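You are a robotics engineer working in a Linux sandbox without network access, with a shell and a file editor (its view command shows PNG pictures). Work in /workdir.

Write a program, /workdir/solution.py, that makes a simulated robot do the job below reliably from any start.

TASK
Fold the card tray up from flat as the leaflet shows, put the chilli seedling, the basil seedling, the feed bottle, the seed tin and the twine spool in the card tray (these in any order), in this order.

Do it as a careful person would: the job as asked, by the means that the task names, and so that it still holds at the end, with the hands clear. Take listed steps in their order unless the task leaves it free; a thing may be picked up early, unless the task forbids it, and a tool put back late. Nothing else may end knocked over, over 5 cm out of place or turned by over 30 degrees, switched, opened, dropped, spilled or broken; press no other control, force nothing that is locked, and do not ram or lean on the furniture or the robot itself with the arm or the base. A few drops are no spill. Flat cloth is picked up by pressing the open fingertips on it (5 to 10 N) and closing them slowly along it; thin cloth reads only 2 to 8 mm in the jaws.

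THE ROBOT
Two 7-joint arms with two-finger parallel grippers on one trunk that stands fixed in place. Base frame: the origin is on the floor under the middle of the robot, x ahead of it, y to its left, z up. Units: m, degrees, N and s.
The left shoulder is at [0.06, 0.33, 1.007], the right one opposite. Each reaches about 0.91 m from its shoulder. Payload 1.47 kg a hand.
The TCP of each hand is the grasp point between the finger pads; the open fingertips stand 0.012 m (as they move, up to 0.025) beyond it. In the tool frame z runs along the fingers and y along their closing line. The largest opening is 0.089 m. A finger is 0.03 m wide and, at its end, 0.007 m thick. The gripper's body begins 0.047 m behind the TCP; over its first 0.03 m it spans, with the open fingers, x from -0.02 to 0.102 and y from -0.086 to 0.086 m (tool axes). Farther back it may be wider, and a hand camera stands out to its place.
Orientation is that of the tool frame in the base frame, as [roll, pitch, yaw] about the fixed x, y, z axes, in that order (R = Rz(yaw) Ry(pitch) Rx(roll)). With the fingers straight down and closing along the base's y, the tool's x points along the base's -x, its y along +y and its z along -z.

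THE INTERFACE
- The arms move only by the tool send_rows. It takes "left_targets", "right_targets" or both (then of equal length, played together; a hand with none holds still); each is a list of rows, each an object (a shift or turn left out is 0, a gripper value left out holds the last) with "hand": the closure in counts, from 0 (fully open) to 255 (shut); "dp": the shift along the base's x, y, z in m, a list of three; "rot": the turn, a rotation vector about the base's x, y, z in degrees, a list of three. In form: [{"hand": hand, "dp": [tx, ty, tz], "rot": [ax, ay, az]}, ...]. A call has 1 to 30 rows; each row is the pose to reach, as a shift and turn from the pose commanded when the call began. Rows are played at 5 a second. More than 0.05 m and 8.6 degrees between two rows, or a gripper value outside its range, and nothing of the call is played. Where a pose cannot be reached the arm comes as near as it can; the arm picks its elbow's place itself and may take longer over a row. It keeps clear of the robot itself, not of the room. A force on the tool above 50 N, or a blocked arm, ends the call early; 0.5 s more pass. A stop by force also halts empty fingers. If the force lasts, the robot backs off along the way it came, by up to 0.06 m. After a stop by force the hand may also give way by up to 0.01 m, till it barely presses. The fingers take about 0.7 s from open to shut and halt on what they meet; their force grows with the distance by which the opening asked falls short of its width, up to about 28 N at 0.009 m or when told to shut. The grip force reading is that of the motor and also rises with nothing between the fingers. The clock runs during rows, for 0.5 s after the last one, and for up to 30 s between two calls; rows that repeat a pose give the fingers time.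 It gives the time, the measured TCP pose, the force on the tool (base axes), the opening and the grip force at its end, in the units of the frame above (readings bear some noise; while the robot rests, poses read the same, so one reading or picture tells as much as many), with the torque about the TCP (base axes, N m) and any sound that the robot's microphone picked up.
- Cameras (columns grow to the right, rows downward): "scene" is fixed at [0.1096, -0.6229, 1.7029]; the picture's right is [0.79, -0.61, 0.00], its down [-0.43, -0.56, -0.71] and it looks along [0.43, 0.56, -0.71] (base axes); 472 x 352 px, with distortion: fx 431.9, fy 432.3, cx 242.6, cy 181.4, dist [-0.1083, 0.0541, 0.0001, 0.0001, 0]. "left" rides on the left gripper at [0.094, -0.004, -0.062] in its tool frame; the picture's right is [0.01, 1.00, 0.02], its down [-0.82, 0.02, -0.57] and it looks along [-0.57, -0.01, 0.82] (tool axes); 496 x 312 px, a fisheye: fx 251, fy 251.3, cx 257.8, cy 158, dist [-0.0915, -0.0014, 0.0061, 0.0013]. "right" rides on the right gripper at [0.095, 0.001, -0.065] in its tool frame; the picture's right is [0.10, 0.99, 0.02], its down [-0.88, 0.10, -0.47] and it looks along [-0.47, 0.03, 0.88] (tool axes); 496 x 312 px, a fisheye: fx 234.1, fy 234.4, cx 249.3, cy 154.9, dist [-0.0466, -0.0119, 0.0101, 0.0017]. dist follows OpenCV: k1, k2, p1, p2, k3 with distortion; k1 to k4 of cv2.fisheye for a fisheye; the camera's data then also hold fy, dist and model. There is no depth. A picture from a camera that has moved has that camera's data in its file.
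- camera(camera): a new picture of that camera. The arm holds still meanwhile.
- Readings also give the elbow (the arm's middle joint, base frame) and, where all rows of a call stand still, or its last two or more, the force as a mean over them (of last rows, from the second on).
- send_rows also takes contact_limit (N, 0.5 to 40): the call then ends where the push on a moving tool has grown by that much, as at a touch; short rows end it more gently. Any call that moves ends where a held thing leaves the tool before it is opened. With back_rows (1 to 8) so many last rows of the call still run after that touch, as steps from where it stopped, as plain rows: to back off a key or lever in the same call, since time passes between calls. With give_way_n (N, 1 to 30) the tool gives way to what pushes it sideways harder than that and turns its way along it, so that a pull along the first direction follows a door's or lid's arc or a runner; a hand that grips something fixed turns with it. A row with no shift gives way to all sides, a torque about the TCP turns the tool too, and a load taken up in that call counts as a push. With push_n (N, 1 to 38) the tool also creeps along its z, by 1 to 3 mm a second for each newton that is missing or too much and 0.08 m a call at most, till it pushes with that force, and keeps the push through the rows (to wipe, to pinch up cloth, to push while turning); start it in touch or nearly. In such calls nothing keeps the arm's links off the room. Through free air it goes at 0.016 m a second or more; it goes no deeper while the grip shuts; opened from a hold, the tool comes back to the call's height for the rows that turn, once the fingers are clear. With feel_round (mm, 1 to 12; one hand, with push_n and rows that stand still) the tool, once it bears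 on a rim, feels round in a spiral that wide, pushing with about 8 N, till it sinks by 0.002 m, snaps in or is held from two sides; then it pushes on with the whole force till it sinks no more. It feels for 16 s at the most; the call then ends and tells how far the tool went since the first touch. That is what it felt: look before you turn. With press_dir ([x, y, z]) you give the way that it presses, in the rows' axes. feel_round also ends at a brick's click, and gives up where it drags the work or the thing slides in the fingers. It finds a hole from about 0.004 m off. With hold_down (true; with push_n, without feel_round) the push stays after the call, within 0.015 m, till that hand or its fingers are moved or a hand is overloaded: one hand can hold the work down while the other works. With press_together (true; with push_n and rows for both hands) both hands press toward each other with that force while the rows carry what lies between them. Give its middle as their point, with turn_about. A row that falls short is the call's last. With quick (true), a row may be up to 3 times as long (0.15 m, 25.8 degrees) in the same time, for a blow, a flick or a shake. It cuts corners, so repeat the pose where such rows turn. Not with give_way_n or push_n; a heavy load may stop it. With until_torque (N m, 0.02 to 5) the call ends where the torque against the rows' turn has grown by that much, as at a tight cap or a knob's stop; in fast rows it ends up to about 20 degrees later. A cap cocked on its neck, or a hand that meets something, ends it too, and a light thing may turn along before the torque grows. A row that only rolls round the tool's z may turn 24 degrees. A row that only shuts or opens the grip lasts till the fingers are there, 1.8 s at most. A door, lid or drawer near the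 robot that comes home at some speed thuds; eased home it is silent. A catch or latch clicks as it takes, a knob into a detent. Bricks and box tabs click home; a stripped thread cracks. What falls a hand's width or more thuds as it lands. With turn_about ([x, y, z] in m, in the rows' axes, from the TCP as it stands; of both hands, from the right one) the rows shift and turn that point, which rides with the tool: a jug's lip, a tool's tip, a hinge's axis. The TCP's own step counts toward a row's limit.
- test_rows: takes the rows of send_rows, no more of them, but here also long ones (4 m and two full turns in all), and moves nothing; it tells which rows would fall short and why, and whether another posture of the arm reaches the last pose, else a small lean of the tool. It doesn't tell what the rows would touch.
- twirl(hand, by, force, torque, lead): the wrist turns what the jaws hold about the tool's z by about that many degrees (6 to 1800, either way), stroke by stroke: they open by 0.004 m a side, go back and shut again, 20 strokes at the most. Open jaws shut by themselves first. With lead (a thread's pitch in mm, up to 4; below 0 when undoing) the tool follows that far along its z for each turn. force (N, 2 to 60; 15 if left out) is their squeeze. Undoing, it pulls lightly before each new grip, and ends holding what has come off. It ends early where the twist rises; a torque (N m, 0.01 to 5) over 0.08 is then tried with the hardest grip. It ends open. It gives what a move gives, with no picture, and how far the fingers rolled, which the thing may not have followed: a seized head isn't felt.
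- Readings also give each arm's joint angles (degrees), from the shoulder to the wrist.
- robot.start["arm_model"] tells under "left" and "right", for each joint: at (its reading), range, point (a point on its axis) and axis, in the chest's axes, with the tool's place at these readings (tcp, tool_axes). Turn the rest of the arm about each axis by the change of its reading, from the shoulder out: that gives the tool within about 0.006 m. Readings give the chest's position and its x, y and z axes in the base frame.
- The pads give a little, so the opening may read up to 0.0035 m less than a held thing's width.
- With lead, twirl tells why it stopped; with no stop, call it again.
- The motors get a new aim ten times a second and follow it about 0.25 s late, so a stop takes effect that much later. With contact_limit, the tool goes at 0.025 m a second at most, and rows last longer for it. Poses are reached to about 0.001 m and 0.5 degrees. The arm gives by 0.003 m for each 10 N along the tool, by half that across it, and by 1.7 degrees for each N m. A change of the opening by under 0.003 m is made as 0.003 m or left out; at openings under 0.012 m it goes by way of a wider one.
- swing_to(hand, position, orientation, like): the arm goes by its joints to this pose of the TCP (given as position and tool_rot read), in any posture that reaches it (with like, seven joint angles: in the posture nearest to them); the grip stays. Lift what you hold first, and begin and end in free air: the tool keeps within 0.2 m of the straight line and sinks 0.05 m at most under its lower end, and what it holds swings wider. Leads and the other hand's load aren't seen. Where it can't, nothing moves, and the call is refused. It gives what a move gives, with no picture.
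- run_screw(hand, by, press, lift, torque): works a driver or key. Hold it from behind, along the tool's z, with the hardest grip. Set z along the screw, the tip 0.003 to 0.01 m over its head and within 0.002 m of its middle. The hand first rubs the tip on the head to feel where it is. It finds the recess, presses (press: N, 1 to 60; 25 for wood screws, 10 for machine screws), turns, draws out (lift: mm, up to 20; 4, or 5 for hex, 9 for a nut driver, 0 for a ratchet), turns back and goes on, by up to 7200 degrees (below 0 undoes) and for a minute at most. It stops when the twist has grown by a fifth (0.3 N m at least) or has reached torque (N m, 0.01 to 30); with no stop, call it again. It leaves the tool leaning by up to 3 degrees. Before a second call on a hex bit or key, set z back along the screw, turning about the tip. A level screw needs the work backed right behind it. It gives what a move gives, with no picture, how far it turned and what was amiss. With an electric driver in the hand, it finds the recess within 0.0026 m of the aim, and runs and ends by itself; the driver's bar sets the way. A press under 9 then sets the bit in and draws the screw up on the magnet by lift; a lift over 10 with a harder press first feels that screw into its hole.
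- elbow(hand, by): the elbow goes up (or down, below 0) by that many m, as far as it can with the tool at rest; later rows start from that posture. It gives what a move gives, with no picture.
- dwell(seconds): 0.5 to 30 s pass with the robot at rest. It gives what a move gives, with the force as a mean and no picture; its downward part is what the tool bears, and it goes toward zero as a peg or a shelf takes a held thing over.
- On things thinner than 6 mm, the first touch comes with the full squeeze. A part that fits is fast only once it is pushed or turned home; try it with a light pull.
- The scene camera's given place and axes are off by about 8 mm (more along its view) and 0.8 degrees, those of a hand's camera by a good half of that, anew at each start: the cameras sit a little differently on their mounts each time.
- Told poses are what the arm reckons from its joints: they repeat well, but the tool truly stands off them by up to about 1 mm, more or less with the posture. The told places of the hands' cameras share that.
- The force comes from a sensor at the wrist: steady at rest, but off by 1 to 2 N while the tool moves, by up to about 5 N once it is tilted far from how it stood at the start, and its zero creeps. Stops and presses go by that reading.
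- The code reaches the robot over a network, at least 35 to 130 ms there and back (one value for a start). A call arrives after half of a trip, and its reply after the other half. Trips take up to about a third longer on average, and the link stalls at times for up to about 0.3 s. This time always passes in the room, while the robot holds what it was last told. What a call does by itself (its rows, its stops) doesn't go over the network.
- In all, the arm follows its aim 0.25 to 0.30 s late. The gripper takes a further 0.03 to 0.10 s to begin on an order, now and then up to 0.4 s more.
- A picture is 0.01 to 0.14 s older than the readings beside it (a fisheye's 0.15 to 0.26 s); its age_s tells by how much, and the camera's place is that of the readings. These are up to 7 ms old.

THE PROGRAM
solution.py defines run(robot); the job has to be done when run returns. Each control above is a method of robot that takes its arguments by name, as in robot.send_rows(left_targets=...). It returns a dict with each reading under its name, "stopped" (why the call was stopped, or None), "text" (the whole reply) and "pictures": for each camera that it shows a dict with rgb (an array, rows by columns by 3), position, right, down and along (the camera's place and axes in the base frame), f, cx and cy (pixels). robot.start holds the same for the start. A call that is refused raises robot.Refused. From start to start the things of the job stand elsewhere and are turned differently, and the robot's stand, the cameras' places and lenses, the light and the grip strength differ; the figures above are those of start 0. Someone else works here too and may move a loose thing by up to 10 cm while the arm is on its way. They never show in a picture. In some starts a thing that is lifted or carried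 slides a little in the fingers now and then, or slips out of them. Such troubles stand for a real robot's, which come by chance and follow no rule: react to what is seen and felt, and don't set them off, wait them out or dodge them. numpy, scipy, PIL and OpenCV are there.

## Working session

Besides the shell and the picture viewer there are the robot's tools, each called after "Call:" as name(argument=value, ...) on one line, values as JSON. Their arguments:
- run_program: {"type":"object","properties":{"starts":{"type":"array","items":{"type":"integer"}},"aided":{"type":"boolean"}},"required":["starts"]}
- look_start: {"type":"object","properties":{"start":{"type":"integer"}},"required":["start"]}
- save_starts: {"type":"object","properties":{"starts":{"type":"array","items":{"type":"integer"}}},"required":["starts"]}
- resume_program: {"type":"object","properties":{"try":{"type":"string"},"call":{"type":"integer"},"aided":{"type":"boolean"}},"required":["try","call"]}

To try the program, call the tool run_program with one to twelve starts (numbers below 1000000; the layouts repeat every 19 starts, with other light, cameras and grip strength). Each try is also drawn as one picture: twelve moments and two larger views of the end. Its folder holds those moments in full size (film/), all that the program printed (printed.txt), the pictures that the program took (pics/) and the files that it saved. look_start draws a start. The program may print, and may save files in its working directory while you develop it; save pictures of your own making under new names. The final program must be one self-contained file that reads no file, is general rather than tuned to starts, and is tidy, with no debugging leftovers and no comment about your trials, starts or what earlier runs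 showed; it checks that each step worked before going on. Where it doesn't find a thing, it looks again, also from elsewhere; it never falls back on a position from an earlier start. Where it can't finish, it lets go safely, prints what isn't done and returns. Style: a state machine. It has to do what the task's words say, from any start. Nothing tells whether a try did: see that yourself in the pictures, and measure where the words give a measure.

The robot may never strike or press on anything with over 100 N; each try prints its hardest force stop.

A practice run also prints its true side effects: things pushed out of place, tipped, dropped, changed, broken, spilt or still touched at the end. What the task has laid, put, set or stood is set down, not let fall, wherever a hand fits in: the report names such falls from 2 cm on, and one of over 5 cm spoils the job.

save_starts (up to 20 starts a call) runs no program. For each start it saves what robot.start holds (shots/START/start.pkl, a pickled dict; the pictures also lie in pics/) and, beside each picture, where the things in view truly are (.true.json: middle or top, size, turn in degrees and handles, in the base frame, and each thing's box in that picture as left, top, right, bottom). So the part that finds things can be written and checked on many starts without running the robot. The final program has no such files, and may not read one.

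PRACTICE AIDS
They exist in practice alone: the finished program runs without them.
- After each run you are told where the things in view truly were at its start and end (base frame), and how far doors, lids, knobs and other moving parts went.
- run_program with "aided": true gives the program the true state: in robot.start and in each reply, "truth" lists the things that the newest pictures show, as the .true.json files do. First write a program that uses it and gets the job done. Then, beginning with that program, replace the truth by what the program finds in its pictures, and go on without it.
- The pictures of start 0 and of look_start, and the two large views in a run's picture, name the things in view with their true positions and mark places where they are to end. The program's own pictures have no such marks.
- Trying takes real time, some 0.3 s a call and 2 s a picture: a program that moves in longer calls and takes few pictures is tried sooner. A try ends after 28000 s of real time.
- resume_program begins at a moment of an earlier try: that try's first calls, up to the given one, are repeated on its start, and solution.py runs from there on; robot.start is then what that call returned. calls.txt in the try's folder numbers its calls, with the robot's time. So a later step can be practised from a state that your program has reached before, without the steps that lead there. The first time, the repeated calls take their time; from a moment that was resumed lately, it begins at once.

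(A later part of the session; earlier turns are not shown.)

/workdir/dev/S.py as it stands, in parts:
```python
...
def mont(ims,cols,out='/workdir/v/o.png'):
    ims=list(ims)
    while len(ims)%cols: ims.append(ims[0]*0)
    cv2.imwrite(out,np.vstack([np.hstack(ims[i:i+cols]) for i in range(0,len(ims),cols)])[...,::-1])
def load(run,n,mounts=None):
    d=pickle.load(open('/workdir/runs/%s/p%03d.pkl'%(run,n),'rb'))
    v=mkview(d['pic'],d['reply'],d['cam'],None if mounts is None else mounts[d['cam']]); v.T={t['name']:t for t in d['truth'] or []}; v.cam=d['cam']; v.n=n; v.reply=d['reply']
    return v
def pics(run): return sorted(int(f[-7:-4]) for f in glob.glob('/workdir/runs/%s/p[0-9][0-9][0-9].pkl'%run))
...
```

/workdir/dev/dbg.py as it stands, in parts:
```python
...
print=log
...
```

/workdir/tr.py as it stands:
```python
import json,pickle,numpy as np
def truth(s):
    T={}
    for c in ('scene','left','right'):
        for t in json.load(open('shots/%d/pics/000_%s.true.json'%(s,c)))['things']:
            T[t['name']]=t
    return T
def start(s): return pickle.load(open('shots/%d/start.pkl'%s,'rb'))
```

```bash
cd /workdir && R=$(basename $(dev/L)); dev/lg $R 170; dev/fl $R 70 130 | grep -v "dwell\|w0.08" | sed -E 's/ t=[0-9.]+//; s/ w0.0 g[0-9.]+//; s/, 0.742//; s/ t0.*//' | cut -c1-110
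```

```text
[67] 161s hold(-1,-1,0) e0.3,-0.1,-0.4 s1.00
[75]  r [0.6224 0.1358 0.7458] F [ 5.8 -2.7 25.9] w 0.0 |  [0.616, 0.196] -108.0 t0
9  [0.616, 0.196] -108.0 t0
11 fw=2 [0.616, 0.196] -109.0 t0
13 fw=36 [0.617, 0.196] -109.0 t0
[117] 261s crease_wall(-1,) e-0.7,0.7,-0.8 fw=93 rfe=-35 lfe=-40 s1.00
[125] 281s hold(-1,1,0) e-0.4,1.1,-0.7 s1.00
[135]  r [0.5763 0.1556 0.7458] F [-8.2  2.7 29.5] w 0.0 | fw=92 lfe=-38 rfe=-38 [0.62, 0.196] -110.0 t0
9 fw=92 lfe=-38 rfe=-38 [0.62, 0.196] -110.0 t0
11 bw=32 fw=92 lfe=-38 rfe=-38 [0.621, 0.196] -110.0 t0
[161] 352s crease_wall(1,) e-0.5,0.2,-0.4 bw=81 rbe=-35 lbe=-35 s0.99
70 right p[0.6227 0.1356 0.7462] F[0.0, 0.0, 0.7] |  [0.616, 0.196] -108.0
71 right p[0.6226 0.1358 0.7458] F[2.4, -3.1, 19.7] |  [0.616, 0.196] -108.0
72 right p[0.6225 0.1358 0.7458] F[5.9, -2.9, 25.8] |  [0.616, 0.196] -108.0
76 left p[0.4811 0.2036 0.7458] F[0.0, -0.1, -0.1] |  [0.616, 0.196] -108.0
77 left p[0.4809 0.2034 0.7402] F[-0.1, 0.4, 0.0] |  [0.616, 0.196] -108.0
78 left p[0.4862 0.2026 0.7401] F[-8.6, 2.2, 7.9] |  [0.616, 0.196] -108.0
79 left p[0.4863 0.2026 0.7401] F[-8.8, 2.2, 7.7] |  [0.616, 0.196] -108.0
80 left p[0.4963 0.1995 0.7605] F[0.3, 0.1, 0.3] |  [0.616, 0.196] -108.0
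81 left p[0.4954 0.1997 0.7994] F[0.2, 0.6, -0.2] |  [0.616, 0.196] -108.0
85 left p[0.481  0.2049 0.7462] F[0.4, 0.5, -0.3] |  [0.616, 0.196] -108.0
86 left p[0.481  0.2049 0.7401] F[0.4, 0.3, -0.2] |  [0.616, 0.196] -108.0
87 left p[0.4861 0.2026 0.7399] F[-8.8, 3.4, 8.1] |  [0.616, 0.196] -108.0
88 left p[0.4863 0.2026 0.7399] F[-10.1, 4.3, 7.4] |  [0.616, 0.196] -108.0
89 left p[0.4881 0.202  0.7539] F[-9.5, 4.1, -3.0] | fw=14 [0.616, 0.196] -108.0
90 left p[0.4866 0.2028 0.7455] F[-6.9, 3.1, -0.8] | fw=6 [0.616, 0.196] -108.0
91 left p[0.4828 0.2039 0.7463] F[0.5, 0.4, -0.5] |  [0.616, 0.196] -108.0
92 left p[0.4826 0.2042 0.7401] F[0.2, 0.0, -0.1] |  [0.616, 0.196] -108.0
93 left p[0.4863 0.2029 0.74  ] F[-10.3, 4.1, 7.0] |  [0.616, 0.196] -108.0
94 left p[0.4864 0.203  0.74  ] F[-10.5, 4.1, 7.2] |  [0.616, 0.196] -108.0
95 left p[0.4887 0.2021 0.7547] F[-10.0, 4.3, -3.2] | fw=15 [0.616, 0.196] -108.0
96 left p[0.5187 0.1924 0.7786] F[0.3, 0.2, 0.0] | fw=2 [0.616, 0.196] -109.0
97 left p[0.4951 0.1999 0.8085] F[0.5, 0.2, 0.0] | fw=2 [0.616, 0.196] -109.0
101 left p[0.4801 0.2065 0.7464] F[0.2, 0.2, -0.6] | fw=2 [0.616, 0.196] -109.0
102 left p[0.4804 0.2063 0.74  ] F[0.4, 0.4, -0.1] | fw=2 [0.616, 0.196] -109.0
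103 left p[0.4862 0.2037 0.74  ] F[-7.5, 2.0, 7.8] | fw=2 [0.616, 0.196] -109.0
104 left p[0.4863 0.2037 0.74  ] F[-11.8, 3.6, 7.1] | fw=2 [0.616, 0.196] -109.0
105 left p[0.4902 0.2033 0.7551] F[-10.2, 4.9, -2.4] | fw=19 [0.617, 0.196] -109.0
106 left p[0.4888 0.204  0.7468] F[-9.5, 5.0, 0.0] | fw=10 [0.617, 0.196] -109.0
107 left p[0.4812 0.2063 0.7467] F[0.4, 0.2, -0.2] | fw=5 [0.617, 0.196] -109.0
108 left p[0.481  0.2056 0.7397] F[0.1, 0.1, -0.1] | fw=5 [0.617, 0.196] -109.0
109 left p[0.4862 0.2045 0.74  ] F[-9.0, 4.1, 8.3] | fw=5 [0.617, 0.196] -109.0
110 left p[0.4862 0.2045 0.74  ] F[-12.1, 4.9, 8.5] | fw=5 [0.617, 0.196] -109.0
111 left p[0.4898 0.2034 0.7545] F[-10.8, 4.9, -2.1] | fw=19 [0.617, 0.196] -109.0
112 left p[0.5029 0.1989 0.7763] F[-7.7, 2.4, 0.5] | fw=47 [0.617, 0.196] -109.0
113 left p[0.5248 0.1915 0.79  ] F[-4.3, 2.2, -0.1] | fw=75 [0.617, 0.196] -109.0
114 left p[0.5041 0.1983 0.8224] F[0.1, 0.3, -0.3] | fw=36 [0.617, 0.196] -109.0
118 left p[0.5029 0.2904 0.7494] F[0.1, 0.1, -0.4] | fw=36 [0.617, 0.196] -109.0
119 left p[0.6033 0.2552 0.7641] F[-12.2, 3.9, 13.8] | fw=146 lfe=-23 rfe=-23 [0.619, 0.196] -110.0
120 left p[0.6054 0.2546 0.7608] F[-13.5, 5.0, 16.8] | fw=151 lfe=-42 rfe=-42 [0.619, 0.196] -110.0
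122 left p[0.5342 0.2791 0.7799] F[0.2, 0.3, -0.6] | fw=92 lfe=-38 rfe=-38 [0.619, 0.196] -110.0
126 right p[0.6224 0.1364 0.7461] F[-1.7, -0.6, 4.3] | fw=92 lfe=-38 rfe=-38 [0.619, 0.196] -110.0
127 right p[0.5758 0.1546 0.8073] F[-0.4, 0.1, 0.2] | fw=92 lfe=-38 rfe=-38 [0.619, 0.196] -110.0
128 right p[0.5753 0.1551 0.7465] F[-0.1, -0.1, 0.4] | fw=92 lfe=-38 rfe=-38 [0.619, 0.196] -110.0
129 right p[0.5754 0.1552 0.7461] F[0.0, 0.1, 0.8] | fw=92 lfe=-38 rfe=-38 [0.619, 0.196] -110.0
130 right p[0.5763 0.1556 0.7458] F[-6.1, 0.5, 23.5] | fw=92 lfe=-38 rfe=-38 [0.62, 0.196] -110.0
```

```bash
cd /workdir && dev/fl 033_start3 497 503 | cut -c1-100; dev/fl 033_start3 521 530 | cut -c1-100;  dev/fl 033_start3 430 445 | cut -c1-100; dev/fl 033_start3 305 316 | sed -E 's/bw.*lfe=[0-9]+//' | cut -c1-170; cat > dev/t7.py <<'EOF'
from S import *
run=sys.argv[1]; ns=pics(run)
ns=[min(ns,key=lambda n:abs(n-int(a))) for a in sys.argv[2:]]; print(ns)
mont([load(run,n).rgb.astype('u1') for n in ns],min(3,len(ns)))
EOF
python3 dev/t7.py 033_start3 304 499 511
```

```text
497 right t=1084.0 p[ 0.3741 -0.0565  0.8539] F[-0.8, -0.2, -0.1] w0.0536 g0.1 | bw=91 fw=91 lbe=90 
498 dwell right t=1085.1 p[ 0.3741 -0.0567  0.8539] F[-1.0, -0.2, -0.3] w0.0536 g0.0 | bw=91 fw=91 l
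500 right t=1086.0 p[ 0.3759 -0.0569  0.8485] F[-0.8, -0.4, -0.3] w0.0536 g0.0 | bw=91 fw=91 lbe=90 
501 right t=1090.3 p[ 0.3754 -0.0566  0.7657] F[-0.7, -0.3, 0.4] w0.0536 g0.1 | bw=91 fw=91 lbe=90 l
502 right t=1094.7 p[ 0.4197 -0.2199  0.9458] F[-0.9, -0.4, -0.5] w0.0536 g0.0 | bw=91 fw=91 lbe=90 
503 right t=1097.5 p[0.4565 0.1135 0.9555] F[-0.2, 0.2, 0.1] w0.0889 g0.0 | bw=91 fw=91 lbe=90 lfe=9
521 right t=1135.4 p[ 0.3738 -0.057   0.854 ] F[-1.1, -0.3, -0.7] w0.0536 g0.0 | bw=91 fw=91 lbe=90 
522 dwell right t=1136.4 p[ 0.3738 -0.057   0.8544] F[-0.7, -0.2, -0.4] w0.0536 g0.2 | bw=91 fw=91 l
524 right t=1137.3 p[ 0.3755 -0.057   0.8492] F[-0.6, 0.0, -0.3] w0.0536 g0.1 | bw=91 fw=91 lbe=90 l
525 right t=1141.3 p[ 0.3757 -0.0571  0.7663] F[-0.7, 0.0, -0.4] w0.0536 g0.1 | bw=91 fw=91 lbe=90 l
526 right t=1143.0 p[ 0.375  -0.0564  0.766 ] F[-0.7, 0.1, -0.4] w0.0407 g0.0 | bw=91 fw=91 lbe=90 l
527 right t=1144.0 p[ 0.3748 -0.0569  0.7665] F[-1.0, 0.1, -0.6] w0.038 g0.8 | bw=91 fw=91 lbe=90 lf
528 right t=1145.2 p[ 0.3749 -0.0569  0.7662] F[-1.0, 0.1, -0.2] w0.0346 g3.0 | bw=91 fw=91 lbe=90 l
529 right t=1146.8 p[ 0.3756 -0.0564  0.7863] F[-0.8, -0.2, -0.9] w0.0346 g3.3 | bw=91 fw=91 lbe=90 
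530 right t=1148.6 p[ 0.3758 -0.0562  0.8634] F[-1.0, -0.2, -0.9] w0.0346 g2.9 | bw=91 fw=91 lbe=90 
430 right t=944.8 p[ 0.3834 -0.1369  0.8541] F[-0.8, 0.0, -0.6] w0.054 g0.1 | bw=91 fw=91 lbe=90 lfe
431 dwell right t=945.9 p[ 0.3834 -0.1369  0.854 ] F[-0.6, -0.1, -0.4] w0.054 g0.1 | bw=91 fw=91 lbe
433 right t=946.7 p[ 0.3834 -0.1356  0.8493] F[-0.5, 0.3, -0.1] w0.054 g0.1 | bw=91 fw=91 lbe=90 lfe
434 right t=950.7 p[ 0.3834 -0.135   0.7659] F[-0.7, 0.0, -0.2] w0.054 g0.0 | bw=91 fw=91 lbe=90 lfe
435 right t=952.1 p[ 0.3831 -0.1358  0.7664] F[-0.7, 0.1, -0.3] w0.0403 g0.0 | bw=91 fw=91 lbe=90 lf
436 right t=953.1 p[ 0.3833 -0.1357  0.7661] F[-0.6, 0.1, -0.1] w0.0376 g0.5 | bw=91 fw=91 lbe=90 lf
437 right t=954.3 p[ 0.3832 -0.1357  0.7662] F[-1.0, -0.1, 0.5] w0.035 g2.2 | bw=91 fw=91 lbe=90 lfe
438 right t=956.1 p[ 0.3832 -0.1357  0.7661] F[-0.6, 0.1, -0.2] w0.0327 g4.9 | bw=91 fw=91 lbe=90 lf
439 right t=957.7 p[ 0.3836 -0.1352  0.7862] F[-0.7, 0.0, -0.5] w0.0327 g4.8 | bw=91 fw=91 lbe=90 lf
440 right t=959.5 p[ 0.3833 -0.1353  0.863 ] F[-0.7, -0.2, -0.6] w0.0327 g4.8 | bw=91 fw=91 lbe=90 l
441 right t=963.1 p[0.4063 0.1375 0.8622] F[-0.4, 0.2, -0.6] w0.0327 g4.6 | bw=91 fw=91 lbe=90 lfe=9
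442 right t=965.5 p[0.4056 0.1373 0.7808] F[-0.6, 0.1, -0.7] w0.0327 g4.6 | bw=91 fw=91 lbe=90 lfe=9
443 right t=968.5 p[0.4061 0.1369 0.7612] F[-0.6, 0.3, 0.0] w0.0327 g4.8 | bw=91 fw=91 lbe=90 lfe=90
444 right t=970.5 p[0.4061 0.1372 0.7618] F[-0.7, 0.2, 0.0] w0.0483 g0.0 | bw=91 fw=91 lbe=90 lfe=90
445 right t=972.8 p[0.4054 0.1379 0.866 ] F[-0.8, 0.3, -0.3] w0.0483 g0.2 | bw=91 fw=91 lbe=90 lfe=9
305 right t=676.0 p[0.4144 0.0784 0.8018] F[-0.6, 0.1, 0.1] w0.0 g21.7 |  rbe=94 rfe=96 riw=3 row=39 rwt=15 [0.439, 0.3, 0.748] -97.0 t0 
306 right t=678.6 p[0.4233 0.1635 0.8179] F[-0.7, -0.6, -0.2] w0.0 g21.5 |  rbe=94 rfe=96 riw=4 row=71 rwt=17 [0.439, 0.3, 0.748] -97.0 t0 
307 right t=683.6 p[0.4278 0.199  0.774 ] F[-0.2, -0.5, 2.8] w0.0239 g1.9 |  rbe=94 rfe=94 riw=52 row=90 rwt=98 [0.439, 0.3, 0.748] -97.0 t0 
308 right t=688.1 p[0.4265 0.1915 0.763 ] F[0.1, 1.4, 0.7] w0.0106 g1.0 |  rbe=90 rfe=90 riw=101 row=90 rwt=79 [0.439, 0.3, 0.748] -97.0 t0 ['stopped in row 16 (right han
309 right t=689.1 p[0.4265 0.1919 0.7629] F[0.4, 0.9, 1.7] w0.0095 g27.8 |  rbe=90 rfe=90 riw=100 row=90 rwt=80 [0.439, 0.3, 0.748] -97.0 t0 
310 right t=691.5 p[0.4257 0.1915 0.8287] F[-0.4, 0.2, -0.1] w0.0304 g0.1 |  rbe=90 rfe=90 riw=99 row=90 rwt=80 [0.439, 0.3, 0.748] -97.0 t0 
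311 right t=692.7 p[0.4267 0.1933 0.8132] F[-0.5, 0.0, 0.2] w0.0 g20.5 |  rbe=90 rfe=90 riw=99 row=90 rwt=80 [0.439, 0.3, 0.748] -97.0 t0 
312 right t=694.9 p[0.426  0.1933 0.8031] F[-0.4, 0.0, 0.1] w0.0 g20.4 |  rbe=90 rfe=90 riw=98 row=90 rwt=81 [0.439, 0.3, 0.748] -97.0 t0 ['heard: click, click', "stopped
313 right t=696.3 p[0.4261 0.1936 0.8026] F[0.2, 1.2, 10.1] w0.0 g22.3 |  rbe=90 rfe=90 riw=98 row=90 rwt=81 [0.439, 0.3, 0.748] -97.0 t0 
314 right t=697.7 p[0.4265 0.1948 0.8015] F[0.4, 0.6, 18.5] w0.0 g22.3 |  rbe=90 rfe=90 riw=92 row=90 rwt=87 [0.439, 0.3, 0.748] -97.0 t0 
315 right t=698.9 p[0.4266 0.1943 0.8021] F[-1.1, -0.9, 2.0] w0.0 g20.6 |  rbe=90 rfe=90 riw=92 row=90 rwt=87 [0.439, 0.3, 0.748] -97.0 t0 
316 right t=700.7 p[0.4341 0.1603 0.9253] F[-0.6, 0.1, 0.0] w0.0889 g0.1 |  rbe=90 rfe=90 riw=92 row=90 rwt=87 [0.439, 0.3, 0.748] -97.0 t0 
[304, 499, 511]
```

View /workdir/v/o.png

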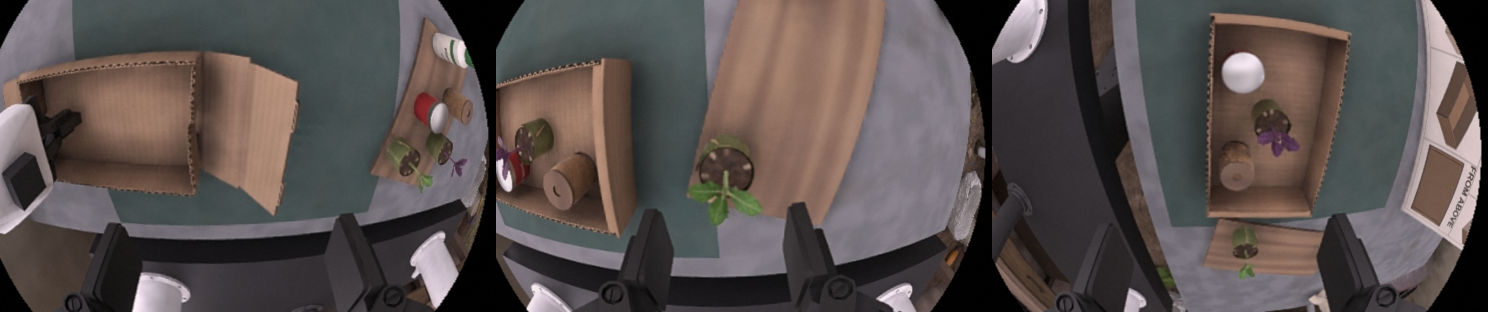

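```bash
cd /workdir && wc -l src/*.py && cat src/00_head.py src/10_arm.py src/20_tray.py
```

```text
   62 src/00_head.py
  213 src/10_arm.py
   74 src/20_tray.py
  235 src/30_view.py
   75 src/35_things.py
   28 src/40_eyes.py
  217 src/50_fold.py
  117 src/60_pack.py
  306 src/70_job.py
 1327 total
"""Fold a roll-end card tray from its flat blank and pack five small things into it."""
import collections
import contextlib
import enum
import itertools
import math

import cv2
import numpy as np
from scipy import ndimage, optimize
from scipy.spatial.transform import Rotation

X, Y, Z = np.eye(3)
HANDS = ("left", "right")


class Trouble(Exception):
    """A step did not come out as it should."""


def sind(a):
    return np.sin(np.radians(a))


def cosd(a):
    return np.cos(np.radians(a))


def unit(v):
    v = np.asarray(v, float)
    return v / np.linalg.norm(v)


def apart(a, b):
    """The level distance between two places."""
    return math.hypot(a[0] - b[0], a[1] - b[1])


def turn(axis, degrees):
    return Rotation.from_rotvec(unit(axis) * math.radians(degrees)).as_matrix()


def turn_between(a, b):
    """The rotation vector, in degrees, that takes orientation a to b."""
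    return np.degrees(Rotation.from_matrix(b @ a.T).as_rotvec())


def upright(azimuth):
    """Fingers straight down, the hand's camera toward this compass angle."""
    x = np.array([cosd(azimuth), sind(azimuth), 0.0])
    return np.column_stack([x, np.cross(-Z, x), -Z])


def azimuth_of(rot):
    return math.degrees(math.atan2(rot[1, 0], rot[0, 0]))


def leaning(rot, toward, degrees):
    """The orientation with the wrist tipped toward a level direction."""
    return turn(np.cross(Z, toward), degrees) @ rot


# ---------------------------------------------------------------- arms

OPEN = 0.089
FINGER_HALF_WIDTH = 0.015
FINGER_END = 0.006
MOST_GIVE = 0.026
JOINT_STIFFNESS = np.array([1500, 1500, 1000, 1000, 1000, 800, 800])  # N m per radian


def tip_length(width):
    """How far the fingertips stand beyond the TCP: they swing on 55 mm links."""
    return math.sqrt(0.055 ** 2 - (width / 2 - 0.009) ** 2) - 0.0293


class Kinematics:
    """One arm's joint model, to judge reach and to pick elbow-up postures."""

    def __init__(self, start, hand):
        model, chest = start["arm_model"][hand], np.array(start["chest position"])
        self.at, self.range = np.radians(model["at"]), np.radians(model["range"])
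        self.points = np.array(model["point"]) + chest
        self.axes = np.array([unit(a) for a in model["axis"]])
        self.cross = [np.cross(np.eye(3), a) for a in self.axes]
        self.tcp, self.rot = np.array(model["tcp"]) + chest, np.array(model["tool_axes"]).T
        self.shoulder = self.points[0]

    def forward(self, q):
        rot, shift, points, axes = np.eye(3), np.zeros(3), [], []
        for point, axis, k, d in zip(self.points, self.axes, self.cross, q - self.at):
            points.append(rot @ point + shift)
            axes.append(rot @ axis)
            step = np.eye(3) + math.sin(d) * k + (1 - math.cos(d)) * k @ k
            shift, rot = shift + rot @ (point - step @ point), rot @ step
        return rot @ self.tcp + shift, rot @ self.rot, np.array(points), np.array(axes)

    def posture(self, pos, rot):
        """Joint angles in degrees for this pose, or None where it is out of reach."""
        wrist = pos - 0.25 * rot[:, 2] - self.shoulder
        q = np.array([self.axes[0, 2] * math.atan2(wrist[1], wrist[0]), 0.3, 0, 1.5, 0, 1.2, 0])
        centring = np.array([0, 0, 0.3, 0, 0.1, 0, 0])
        for i in range(45):
            at, at_rot, points, axes = self.forward(q)
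            error = np.r_[pos - at, 0.3 * np.radians(turn_between(at_rot, rot))]
            jac = np.vstack([np.cross(axes, at - points).T, 0.3 * axes.T])
            inverse = jac.T @ np.linalg.inv(jac @ jac.T + 4e-4 * np.eye(6))
            dq = inverse @ error
            if i < 32:
                dq -= (np.eye(7) - inverse @ jac) @ (centring * q)
            q = q + dq / max(1, np.abs(dq).max() / 0.4)
            q[6] = (q[6] + math.pi) % (2 * math.pi) - math.pi
            q[:6] = np.clip(q[:6], self.range[:6, 0] + 0.03, self.range[:6, 1] - 0.03)
        return np.degrees(q) if np.linalg.norm(error) < 5e-4 else None

    def reaches(self, pos, rot, spare=0.02):
        return self.posture(pos + spare * unit((pos - self.shoulder) * [1, 1, 0]), rot) is not None


class Arm:
    """One arm. Its places are those of the point midway between the fingertips' ends."""

    def __init__(self, rig, hand):
        self.rig, self.hand = rig, hand
        self.end = 1 if hand == "left" else -1
        self.model = Kinematics(rig.robot.start, hand)
        self.opening = self.read("width")
        self.aim = self.tcp()
        self.crept = False

    def read(self, name):
        return self.rig.reply[f"{self.hand}_{name}"]

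    def tcp(self):
        rot = Rotation.from_euler("xyz", self.read("tool_rot"), degrees=True).as_matrix()
        return np.array(self.read("position")), rot

    def force(self):
        return np.array(self.read("ft_force"))

    def tip(self):
        pos, rot = self.tcp()
        return pos + rot[:, 2] * tip_length(self.read("width"))

    def aimed_tip(self):
        return self.aim[0] + self.aim[1][:, 2] * tip_length(self.opening)

    def give(self, force):
        """How far the fingertips yield to a force: aiming that far beyond a contact exerts it."""
        _, _, points, axes = self.model.forward(np.radians(self.read("joint angles")))
        levers = np.cross(axes, self.tip() - points)
        along = self.tcp()[1][:, 2]
        return levers.T @ (levers @ force / JOINT_STIFFNESS) + 0.00015 * (force + along * (along @ force))

    def _rows(self, way, step):
        tip, rot, width = self.aimed_tip(), self.aim[1], self.opening
        for to_tip, to_rot, to_width in way:
            to_tip = tip if to_tip is None else np.asarray(to_tip, float)
            to_rot = rot if to_rot is None else to_rot
            to_width = width if to_width is None else float(np.clip(to_width, 0, OPEN))
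            spin = turn_between(rot, to_rot)
            count = max(1, math.ceil(np.linalg.norm(to_tip - tip) / step),
                        math.ceil(np.linalg.norm(spin) / 8), math.ceil(abs(to_width - width) / step))
            for part in np.arange(1, count + 1) / count:
                r = Rotation.from_rotvec(np.radians(spin) * part).as_matrix() @ rot
                w = width + (to_width - width) * part
                yield tip + (to_tip - tip) * part - r[:, 2] * tip_length(w), r, w
            tip, rot, width = to_tip, to_rot, to_width

    def follow(self, way, step=0.035, **options):
        """Go through (place, orientation, opening) points; None keeps the last. Tells why it stopped."""
        rows = list(self._rows(way, step))
        for first in range(0, len(rows), 30):
            part, targets = rows[first:first + 30], []
            for pos, rot, width in part:
                row = {"dp": (pos - self.aim[0]).tolist(), "rot": turn_between(self.aim[1], rot).tolist()}
                if width != self.opening:
                    row["hand"], self.opening = round(255 * (1 - width / OPEN)), width
                targets.append(row)
            reply = self.rig.call("send_rows", **{self.hand + "_targets": targets}, **options)
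            self.aim = part[-1][:2]
            if reply["stopped"]:
                self.aim = self.tcp()
                return reply["stopped"]
            self._reckon(options.get("press_dir"))
        return None

    def _reckon(self, pressed):
        """Keep track of the aim, which the robot moves by itself while it presses."""
        if pressed:
            creep = (self.tip() - self.give(self.force()) - self.aimed_tip()) @ pressed
            self.aim, self.crept = (self.aim[0] + creep * np.array(pressed), self.aim[1]), True
        elif np.linalg.norm(self.force()) < 1.0 and (self.crept or np.linalg.norm(self.tcp()[0] - self.aim[0]) > 0.002):
            self.aim, self.crept = self.tcp(), False

    def go(self, tip=None, rot=None, width=None, **options):
        return self.follow([(tip, rot, width)], **options)

    def shift(self, by, **options):
        return self.go(self.aimed_tip() + by, **options)

    def travel(self, tip, rot, width, over):
        """Go straight up to at least some height, across, and down to a pose."""
        self.relax()
        here = self.aimed_tip()
        way = [(np.r_[here[:2], max(here[2], over)], None, None), (np.r_[tip[:2], max(tip[2], over)], rot, width)]
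        if abs(azimuth_of(rot) - azimuth_of(self.aim[1])) > 150:
            way.insert(1, ((way[0][0] + way[1][0]) / 2, upright(0), None))
        self.follow(way + [(tip, None, None)] * int(tip[2] < over))

    def swing(self, tip, rot):
        """Go by the joints, through free air, into the elbow-up posture for a pose."""
        pos = tip - rot[:, 2] * tip_length(self.opening)
        like = self.model.posture(pos, rot)
        if like is None:
            raise Trouble(f"the {self.hand} arm cannot reach {np.round(tip, 2)}")
        self.rig.call("swing_to", hand=self.hand, position=pos.tolist(), like=like.tolist(),
                      orientation=Rotation.from_matrix(rot).as_euler("xyz", degrees=True).tolist())
        self.aim = self.tcp()

    def touch_down(self, depth, force=2.0):
        """Go down gently until the fingers bear on something; gives their height there."""
        if not self.shift(-depth * Z, step=0.002, contact_limit=force):
            raise Trouble(f"the {self.hand} hand felt nothing under it")
        return self.tip()[2]

    def press(self, toward, force, way=(), rest=0, **options):
        """Keep up a push in one direction while following a way and for some rows after it."""
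        return self.follow([*way] + [(None, None, None)] * rest, push_n=force, press_dir=toward.tolist(), **options)

    def hold_down(self, force, brace=np.zeros(3)):
        """Press on what lies under the fingers until moved again, and sideways with the brace's share of that force."""
        force = min(force, MOST_GIVE / np.linalg.norm(self.give(brace - Z)))
        for share in (0.8, 1, 1):
            lead = self.give(share * force * (brace - Z) + self.force())
            if self.press(-Z, share * force, [(self.aimed_tip() + lead * [1, 1, 0.6], None, None)],
                          rest=3, step=0.004, hold_down=True):
                raise Trouble(f"the {self.hand} hand could not hold the tray down")
            if np.linalg.norm(force * (brace - Z) + self.force()) < 1.5:
                break

    def drag(self, shifts, force):
        """Press on the card under the fingers and slide it over the table."""
        start = self.tip() + self.give(-force * Z)
        lead = self.give(0.38 * force * unit(shifts[-1]))
        self.go(start, step=0.004)
        self.press(-Z, force, [(start + lead + by, None, None) for by in shifts], rest=2, step=0.008)
        self.relax()

    def relax(self):
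        """Take the load off the fingers without dragging what they bear on."""
        if np.linalg.norm(self.force()) > 2.5:
            self.go(self.tip(), step=0.008)


class Rig:
    """The robot and its newest readings."""

    def __init__(self, robot):
        self.robot, self.reply = robot, robot.start
        self.clicks = 0
        self.left, self.right = (Arm(self, hand) for hand in HANDS)

    def arm(self, end):
        """The arm on the side of the tray's left (1) or right (-1) end."""
        return self.left if end > 0 else self.right

    def call(self, control, **arguments):
        reply = getattr(self.robot, control)(**arguments)
        if "left_position" in reply:
            self.reply = reply
        self.clicks += sum(line.count("click") for line in reply["text"].splitlines() if line.startswith("heard"))
        return reply


# ---------------------------------------------------------------- the tray

BOTH = (-1, 1)
CARD = 0.003
TOP_STRIP = 0.007
PLACE = ("x", "y", "yaw")
SIZE = ("length", "width", "height")


class Tray:
    """The tray's place, size and crease angles.

    Its x runs from the front wall (side -1) to the back wall (side 1), its y from the right end (-1)
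    to the left end (1), its z up from the table.
    """

    def __init__(self, table):
        self.values = dict(x=0.5, y=0.2, z=table, yaw=0.0, length=0.22, width=0.135, height=0.055)
        self.values.update({(crease, i): 0.0 for crease in ("wall", "outer", "top", "inner") for i in BOTH})
        self.values.update({("ear", side, end): 0.0 for side in BOTH for end in BOTH})

    def __getitem__(self, key):
        return self.values[key]

    def __setitem__(self, key, value):
        self.values[key] = value

    def axes(self):
        c, s = cosd(self["yaw"]), sind(self["yaw"])
        return np.array([[c, s, 0], [-s, c, 0], [0, 0, 1]])

    def at(self, x=0.0, y=0.0, z=0.0):
        return np.array([self["x"], self["y"], self["z"]]) + np.array([x, y, z]) @ self.axes()

    def local(self, point):
        return self.axes() @ (point - self.at())

    def measures(self):
        """Half the floor's width, half its length, and the walls' height."""
        return self["width"] / 2, self["length"] / 2, self["height"]

    def panels(self):
        """Each panel's outline halfway through the card, and its normal."""
        w, l, h = self.measures()
        plain = [(np.zeros(3), X, Y, [(-w, -l), (w, -l), (w, l), (-w, l)])]
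        for side in BOTH:
            root, up = side * w * X, side * cosd(self["wall", side]) * X + sind(self["wall", side]) * Z
            inward, hinge, ear = np.cross(up, side * Y), l - CARD, 0.935 * w
            plain.append((root, Y, up, [(-hinge, 0), (hinge, 0), (hinge, h), (-hinge, h)]))
            for end in BOTH:
                along = end * cosd(self["ear", side, end]) * Y + sind(self["ear", side, end]) * inward
                outline = [(0, 0.003), (ear, 0.003), (ear, 0.64 * h), (0.62 * ear, h - 0.0047), (0, h - 0.0018)]
                plain.append((root + end * hinge * Y, along, up, outline))
        for end in BOTH:
            root, angle = end * l * Y, 0
            for crease, run, near, far in (("outer", h, w + 0.001, w + 0.001), ("top", TOP_STRIP, w - 0.0026, w - 0.0026),
                                           ("inner", h - 0.0015, w - 0.0026, w - 0.0056)):
                angle += self[crease, end]
                along = end * cosd(angle) * Y + sind(angle) * Z
                plain.append((root, X, along, [(-near, 0), (near, 0), (far, run), (-far, run)]))
                root = root + run * along
        axes, origin = self.axes(), self.at(z=CARD / 2)
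        return [(origin + (root + np.array(outline) @ [a, b]) @ axes, np.cross(a, b) @ axes)
                for root, a, b, outline in plain]

    def faces(self, eye):
        """The panels' outlines as an eye sees them: the near face, with the cut edge on top of a raised panel."""
        faces = []
        for outline, normal in self.panels():
            raised = np.minimum((outline[:, 2:] - outline[:, 2].min()) / 0.05, 1)
            faces.append(outline + normal * math.copysign(CARD / 2, normal @ (eye - outline[0])) * (1 - 1.7 * raised ** 2))
        return faces
```

```bash
cd /workdir && cat src/50_fold.py
```

```text
# ---------------------------------------------------------------- folding

class Folder:
    """The folding strokes. One hand presses the floor down while the other works."""

    def __init__(self, rig, tray):
        self.rig, self.tray = rig, tray

    def clearance(self):
        """A height for the fingertips above every panel."""
        return max(self.tray["z"] + 0.06, *(outline[:, 2].max() for outline, _ in self.tray.panels())) + 0.025

    def hold_place(self):
        """How far from the floor's middle, toward its own end, a hand holds."""
        return self.tray["length"] / 2 - 0.062

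    def crosswise(self, end, lean):
        """The jaws closing across the tray, the camera and the wrist's lean toward an end."""
        return leaning(upright(self.tray["yaw"] + 90 * end), end * self.tray.axes()[1], lean)

    def stand_back(self, end):
        place = np.array([0.42, 0.13 + 0.35 * end, self.tray["z"] + 0.2])
        if np.linalg.norm(self.rig.arm(end).tip() - place) > 0.01:
            self.rig.arm(end).travel(place, upright(90 * end), None, place[2])

    def land(self, arm, spot, rot, tolerance=0.004):
        """Bring the shut fingers down on flat card; gives the height of the table under it."""
        above = self.clearance() - self.tray["z"] if self.tray["wall", -1] > 10 else 0.03
        arm.travel(spot + min(above, 0.07) * Z, rot, 0, self.tray["z"] + 0.14)
        table = arm.touch_down(0.08) - FINGER_HALF_WIDTH * abs(rot[2, 0]) - CARD
        if abs(table - self.tray["z"]) > tolerance:
            raise Trouble(f"the {arm.hand} hand did not come down on flat card")
        return table

    def hold(self, end, side):
        """Press the floor down; with a side, stand back from that long wall and brace against a push on it."""
        arm, tray = self.rig.arm(end), self.tray
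        self.land(arm, tray.at(-0.025 * side, end * self.hold_place()), self.crosswise(end, 13))
        arm.hold_down(35 if side else 28, 0.3 * side * tray.axes()[0])

    def holds(self, end, side):
        arm = self.rig.arm(end)
        return arm.force()[2] > 12 and apart(arm.tip(), self.tray.at(-0.025 * side, end * self.hold_place())) < 0.016

    def slide(self, by):
        tray = self.tray
        self.land(self.rig.left, tray.at(), upright(45))
        self.rig.left.drag([1.1 * by], 12)
        tray["x"], tray["y"], _ = tray.at() + by

    def swivel(self, degrees):
        """Turn the tray about the right hand's fingers."""
        tray, l = self.tray, self.tray["length"] / 2
        flat = tray["outer", 1] + tray["top", 1] < 10
        pivot, spot = tray.at(0, -self.hold_place()), tray.at(0, l + 0.075 if flat else l - 0.035)
        self.land(self.rig.right, pivot, leaning(upright(-90), -Y, 18))
        self.rig.right.hold_down(10)
        self.land(self.rig.left, spot, upright(90))
        self.rig.left.drag([turn(Z, a) @ (spot - pivot) + pivot - spot for a in np.linspace(0, 1.1 * degrees, 7)[1:]], 15)
        tray["x"], tray["y"], _ = turn(Z, degrees) @ (tray.at() - pivot) + pivot
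        tray["yaw"] += degrees

    def lift_edge(self, arm, hinge, out, length, angle, top, force, rot):
        """Raise a panel by the friction of the shut fingers on its free edge.

        A flat panel's edge lies level with the fingers' very end, so it is first flexed once:
        that leaves it a little off the table, where the fingers' side gets a firm purchase on it.
        """
        def edge(a):
            return length * (out * cosd(a) + Z * sind(a))

        def arc(first, last):
            return [(arm.aimed_tip() + edge(a) - edge(first), None, None) for a in np.linspace(first, last, 7)[1:]]

        def carried(first, last, push):
            arm.press(-out, push, arc(first, last))
            return arm.force() @ out > 0.3 * push

        def engage():
            if rise < 0.002:
                if arm.touch_down(0.02) > self.tray["z"] + 0.002:
                    raise Trouble("the fingers came down on the card")
                arm.press(-Z, 4, [(None, None, None)] * 2 + [(arm.aimed_tip() - 0.009 * out, None, None)], step=0.002)
            else:
                arm.go(beside + rise * Z - 0.008 * out, step=0.003)
            loaded = arm.aimed_tip() + arm.give((arm.force() @ out - force) * out)
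            arm.press(-out, force, [(loaded, None, None)], rest=4, step=0.003)

        beside, rise = hinge + out * (length * cosd(angle) + FINGER_END + 0.005), length * sind(angle) - 0.008
        arm.travel(beside + max(rise, 0.006) * Z, rot, 0, self.clearance())
        engage()
        if angle < 4:
            if not carried(0, 22, force):
                return arm.shift(0.04 * Z)
            carried(22, 11, 0.7 * force)
            arm.go(beside + 0.006 * Z, step=0.002)
            engage()
        middle = min(angle + 22, 44)
        if carried(angle, middle, force) and carried(middle, 46, force):
            arm.follow(arc(46, top))
        return arm.shift(0.03 * Z + 0.025 * out, step=0.008)

    def lift_wall(self, side, force):
        tray = self.tray
        w, _, h = tray.measures()
        self.lift_edge(self.rig.left, tray.at(side * w, 0.02 - self.hold_place()), side * tray.axes()[0], h,
                       tray["wall", side], 72, force, self.crosswise(1, 0))

    def crease_wall(self, side, top, seconds):
        """Bend a raised long wall far over and keep it there, so that it springs back to upright."""
        arm, tray = self.rig.left, self.tray
        w, _, h = tray.measures()
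        y, radius = 0.105 - self.hold_place(), h - 0.01

        def point(x, z):
            return tray.at(side * (w + x), y, z), None, None

        def bent(a):
            return point(radius * cosd(a) + CARD / 2 * sind(a) + FINGER_END, CARD / 2 * (1 - cosd(a)) + radius * sind(a))

        arm.travel(point(h + 0.018, 0.01)[0], self.crosswise(1, 0), 0, self.clearance())
        arm.follow([point(0.011 + h * cosd(a), h * sind(a) - 0.018) for a in range(30, 90, 10)]
                   + [bent(a) for a in np.linspace(90, top, 13)], step=0.012)
        arm.go(bent(top)[0] - arm.give(arm.force()))
        self.rig.call("dwell", seconds=seconds)
        arm.follow([bent(a) for a in np.linspace(top, 90, 7)] + [point(0.04, 0.04)], step=0.012)

    def astride(self, side, end, x, y, z, width):
        """The jaws astride a long wall: the outer pad x outside the wall and y beyond the ear's crease."""
        w, l, _ = self.tray.measures()
        return self.tray.at(side * (w + x - width / 2), end * (l - CARD + y), z), self.crosswise(end, 8), width

    def crease_ear(self, side, end, seconds):
        """Sweep an ear right round against its wall, so that it springs back to a right angle."""
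        arm = self.rig.arm(end)

        def point(x, y, width=0.0, z=0.022):
            return self.astride(side, end, x, y, z, width)

        arm.travel(*point(0.06, 0.036, 0.075), self.clearance())
        arm.follow([point(x, y, 0.042) for x, y in ((0, 0.042), (-0.015, 0.046), (-0.028, 0.04), (-0.04, 0.015), (-0.042, -0.008))]
                   + [point(-0.031, -0.027, 0.03), point(-0.014, -0.032)], step=0.012)
        self.rig.call("dwell", seconds=seconds)
        arm.follow([point(-0.031, -0.027), point(-0.04, -0.01), point(-0.038, 0.024), point(-0.038, 0.024, z=0.08)], step=0.012)

    def square_wall(self, side, end):
        """Nudge a long wall in as far as it goes freely."""
        arm = self.rig.arm(end)

        def point(x, z=0.04):
            return self.astride(side, end, x, -0.037, z, 0.04)

        arm.travel(*point(0.022), self.clearance())
        arm.follow([point(-0.006)], step=0.002, contact_limit=2)
        arm.follow([point(0.015), point(0.015, 0.08)], step=0.01)

    def lengthwise(self, end, u, z, lean, width):
        """The jaws closing along the tray: the outer pad's end u inside an end's crease, the wrist leaning out."""
        tray = self.tray
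        return (tray.at(0, end * (tray["length"] / 2 - u - width / 2 * cosd(lean)), z + width / 2 * sind(lean)),
                leaning(upright(tray["yaw"]), end * tray.axes()[1], lean), width)

    def lift_flap(self, end, force):
        """Bend an end's inner wall up a little, so that a finger fits under it."""
        tray = self.tray
        _, l, h = tray.measures()
        self.lift_edge(self.rig.arm(end), tray.at(0, end * (l + h + 0.0015)), end * tray.axes()[1], h + 0.0045,
                       tray["top", end] + tray["inner", end], 52, force, upright(tray["yaw"]))

    def raise_end(self, end):
        """Pinch the lifted inner wall and draw the end wall upright by it."""
        arm, h = self.rig.arm(end), self.tray["height"]
        outer, inner, depth = h + 0.0015, h + 0.0045, 0.024

        def grip(wall, flap, lean, width):
            return self.lengthwise(end, depth * sind(lean) - outer * cosd(wall) - inner * cosd(flap) - CARD / 2,
                                   outer * sind(wall) + inner * sind(flap) - depth * cosd(lean), lean, width)

        arm.travel(*self.lengthwise(end, 0.003 - outer - inner, 0.006, 30, 0.05), self.clearance())
        arm.follow([grip(3, 32, 30, 0.045), grip(8, 45, 30, 0.035), grip(14, 55, 30, 0.02), grip(18, 60, 30, 0),
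                    (None, None, None)], step=0.007)
        if not 0.001 < arm.read("width") < 0.007:
            raise Trouble("the jaws missed the inner wall")
        arm.follow([grip(a, max(a, 60), 90 - max(a, 60), 0) for a in range(24, 91, 6)])
        arm.follow([self.lengthwise(end, -0.055, 0.1, 0, 0.05), self.lengthwise(end, -0.055, 0.14, 0, 0.05)], step=0.01)

    def roll_end(self, end):
        """Wipe the inner wall over the ears and down inside, and squeeze the two walls together."""
        arm, h = self.rig.arm(end), self.tray["height"]

        def outer(u, z, lean, width):
            return self.lengthwise(end, u, z, lean, width)

        def inner(u, z, lean, width):
            return outer(u - width * cosd(lean), z - width * sind(lean), lean, width)

        arm.travel(*inner(-0.11, 0.055, 0, 0), self.clearance())
        arm.follow([inner(-0.055, 0.065, 15, 0), inner(-0.025, h + 0.018, 25, 0)], step=0.01)
        arm.follow([inner(0.018 * sind(a) - 0.002, h + 0.002 + 0.018 * cosd(a), 25, 0.024) for a in range(0, 111, 22)]
                   + [outer(-0.002, h - 0.02, 12, 0.024), outer(-0.002, h - 0.028, 0, 0.024)], step=0.004)
        arm.follow([outer(-0.002, z, 0, width) for z, width in ((h - 0.028, 0.04), (0.011, 0.04), (0.011, 0.026), (0.016, 0.01))],
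                   step=0.004)
        arm.go(width=0)
        squeezed = arm.read("width")
        arm.follow([(None, None, 0.03), outer(-0.012, h + 0.03, 0, 0.03)], step=0.015)
        return squeezed

    def lock_end(self, end):
        """Press on an end wall's top to drive its tabs home."""
        arm, h = self.rig.arm(end), self.tray["height"]
        arm.travel(*self.lengthwise(end, 0.005, h + 0.014, 0, 0), self.clearance())
        arm.touch_down(0.02)
        for force in (12, 23):
            arm.go(arm.tip() + arm.give(-force * Z), step=0.003)
        arm.relax()
```

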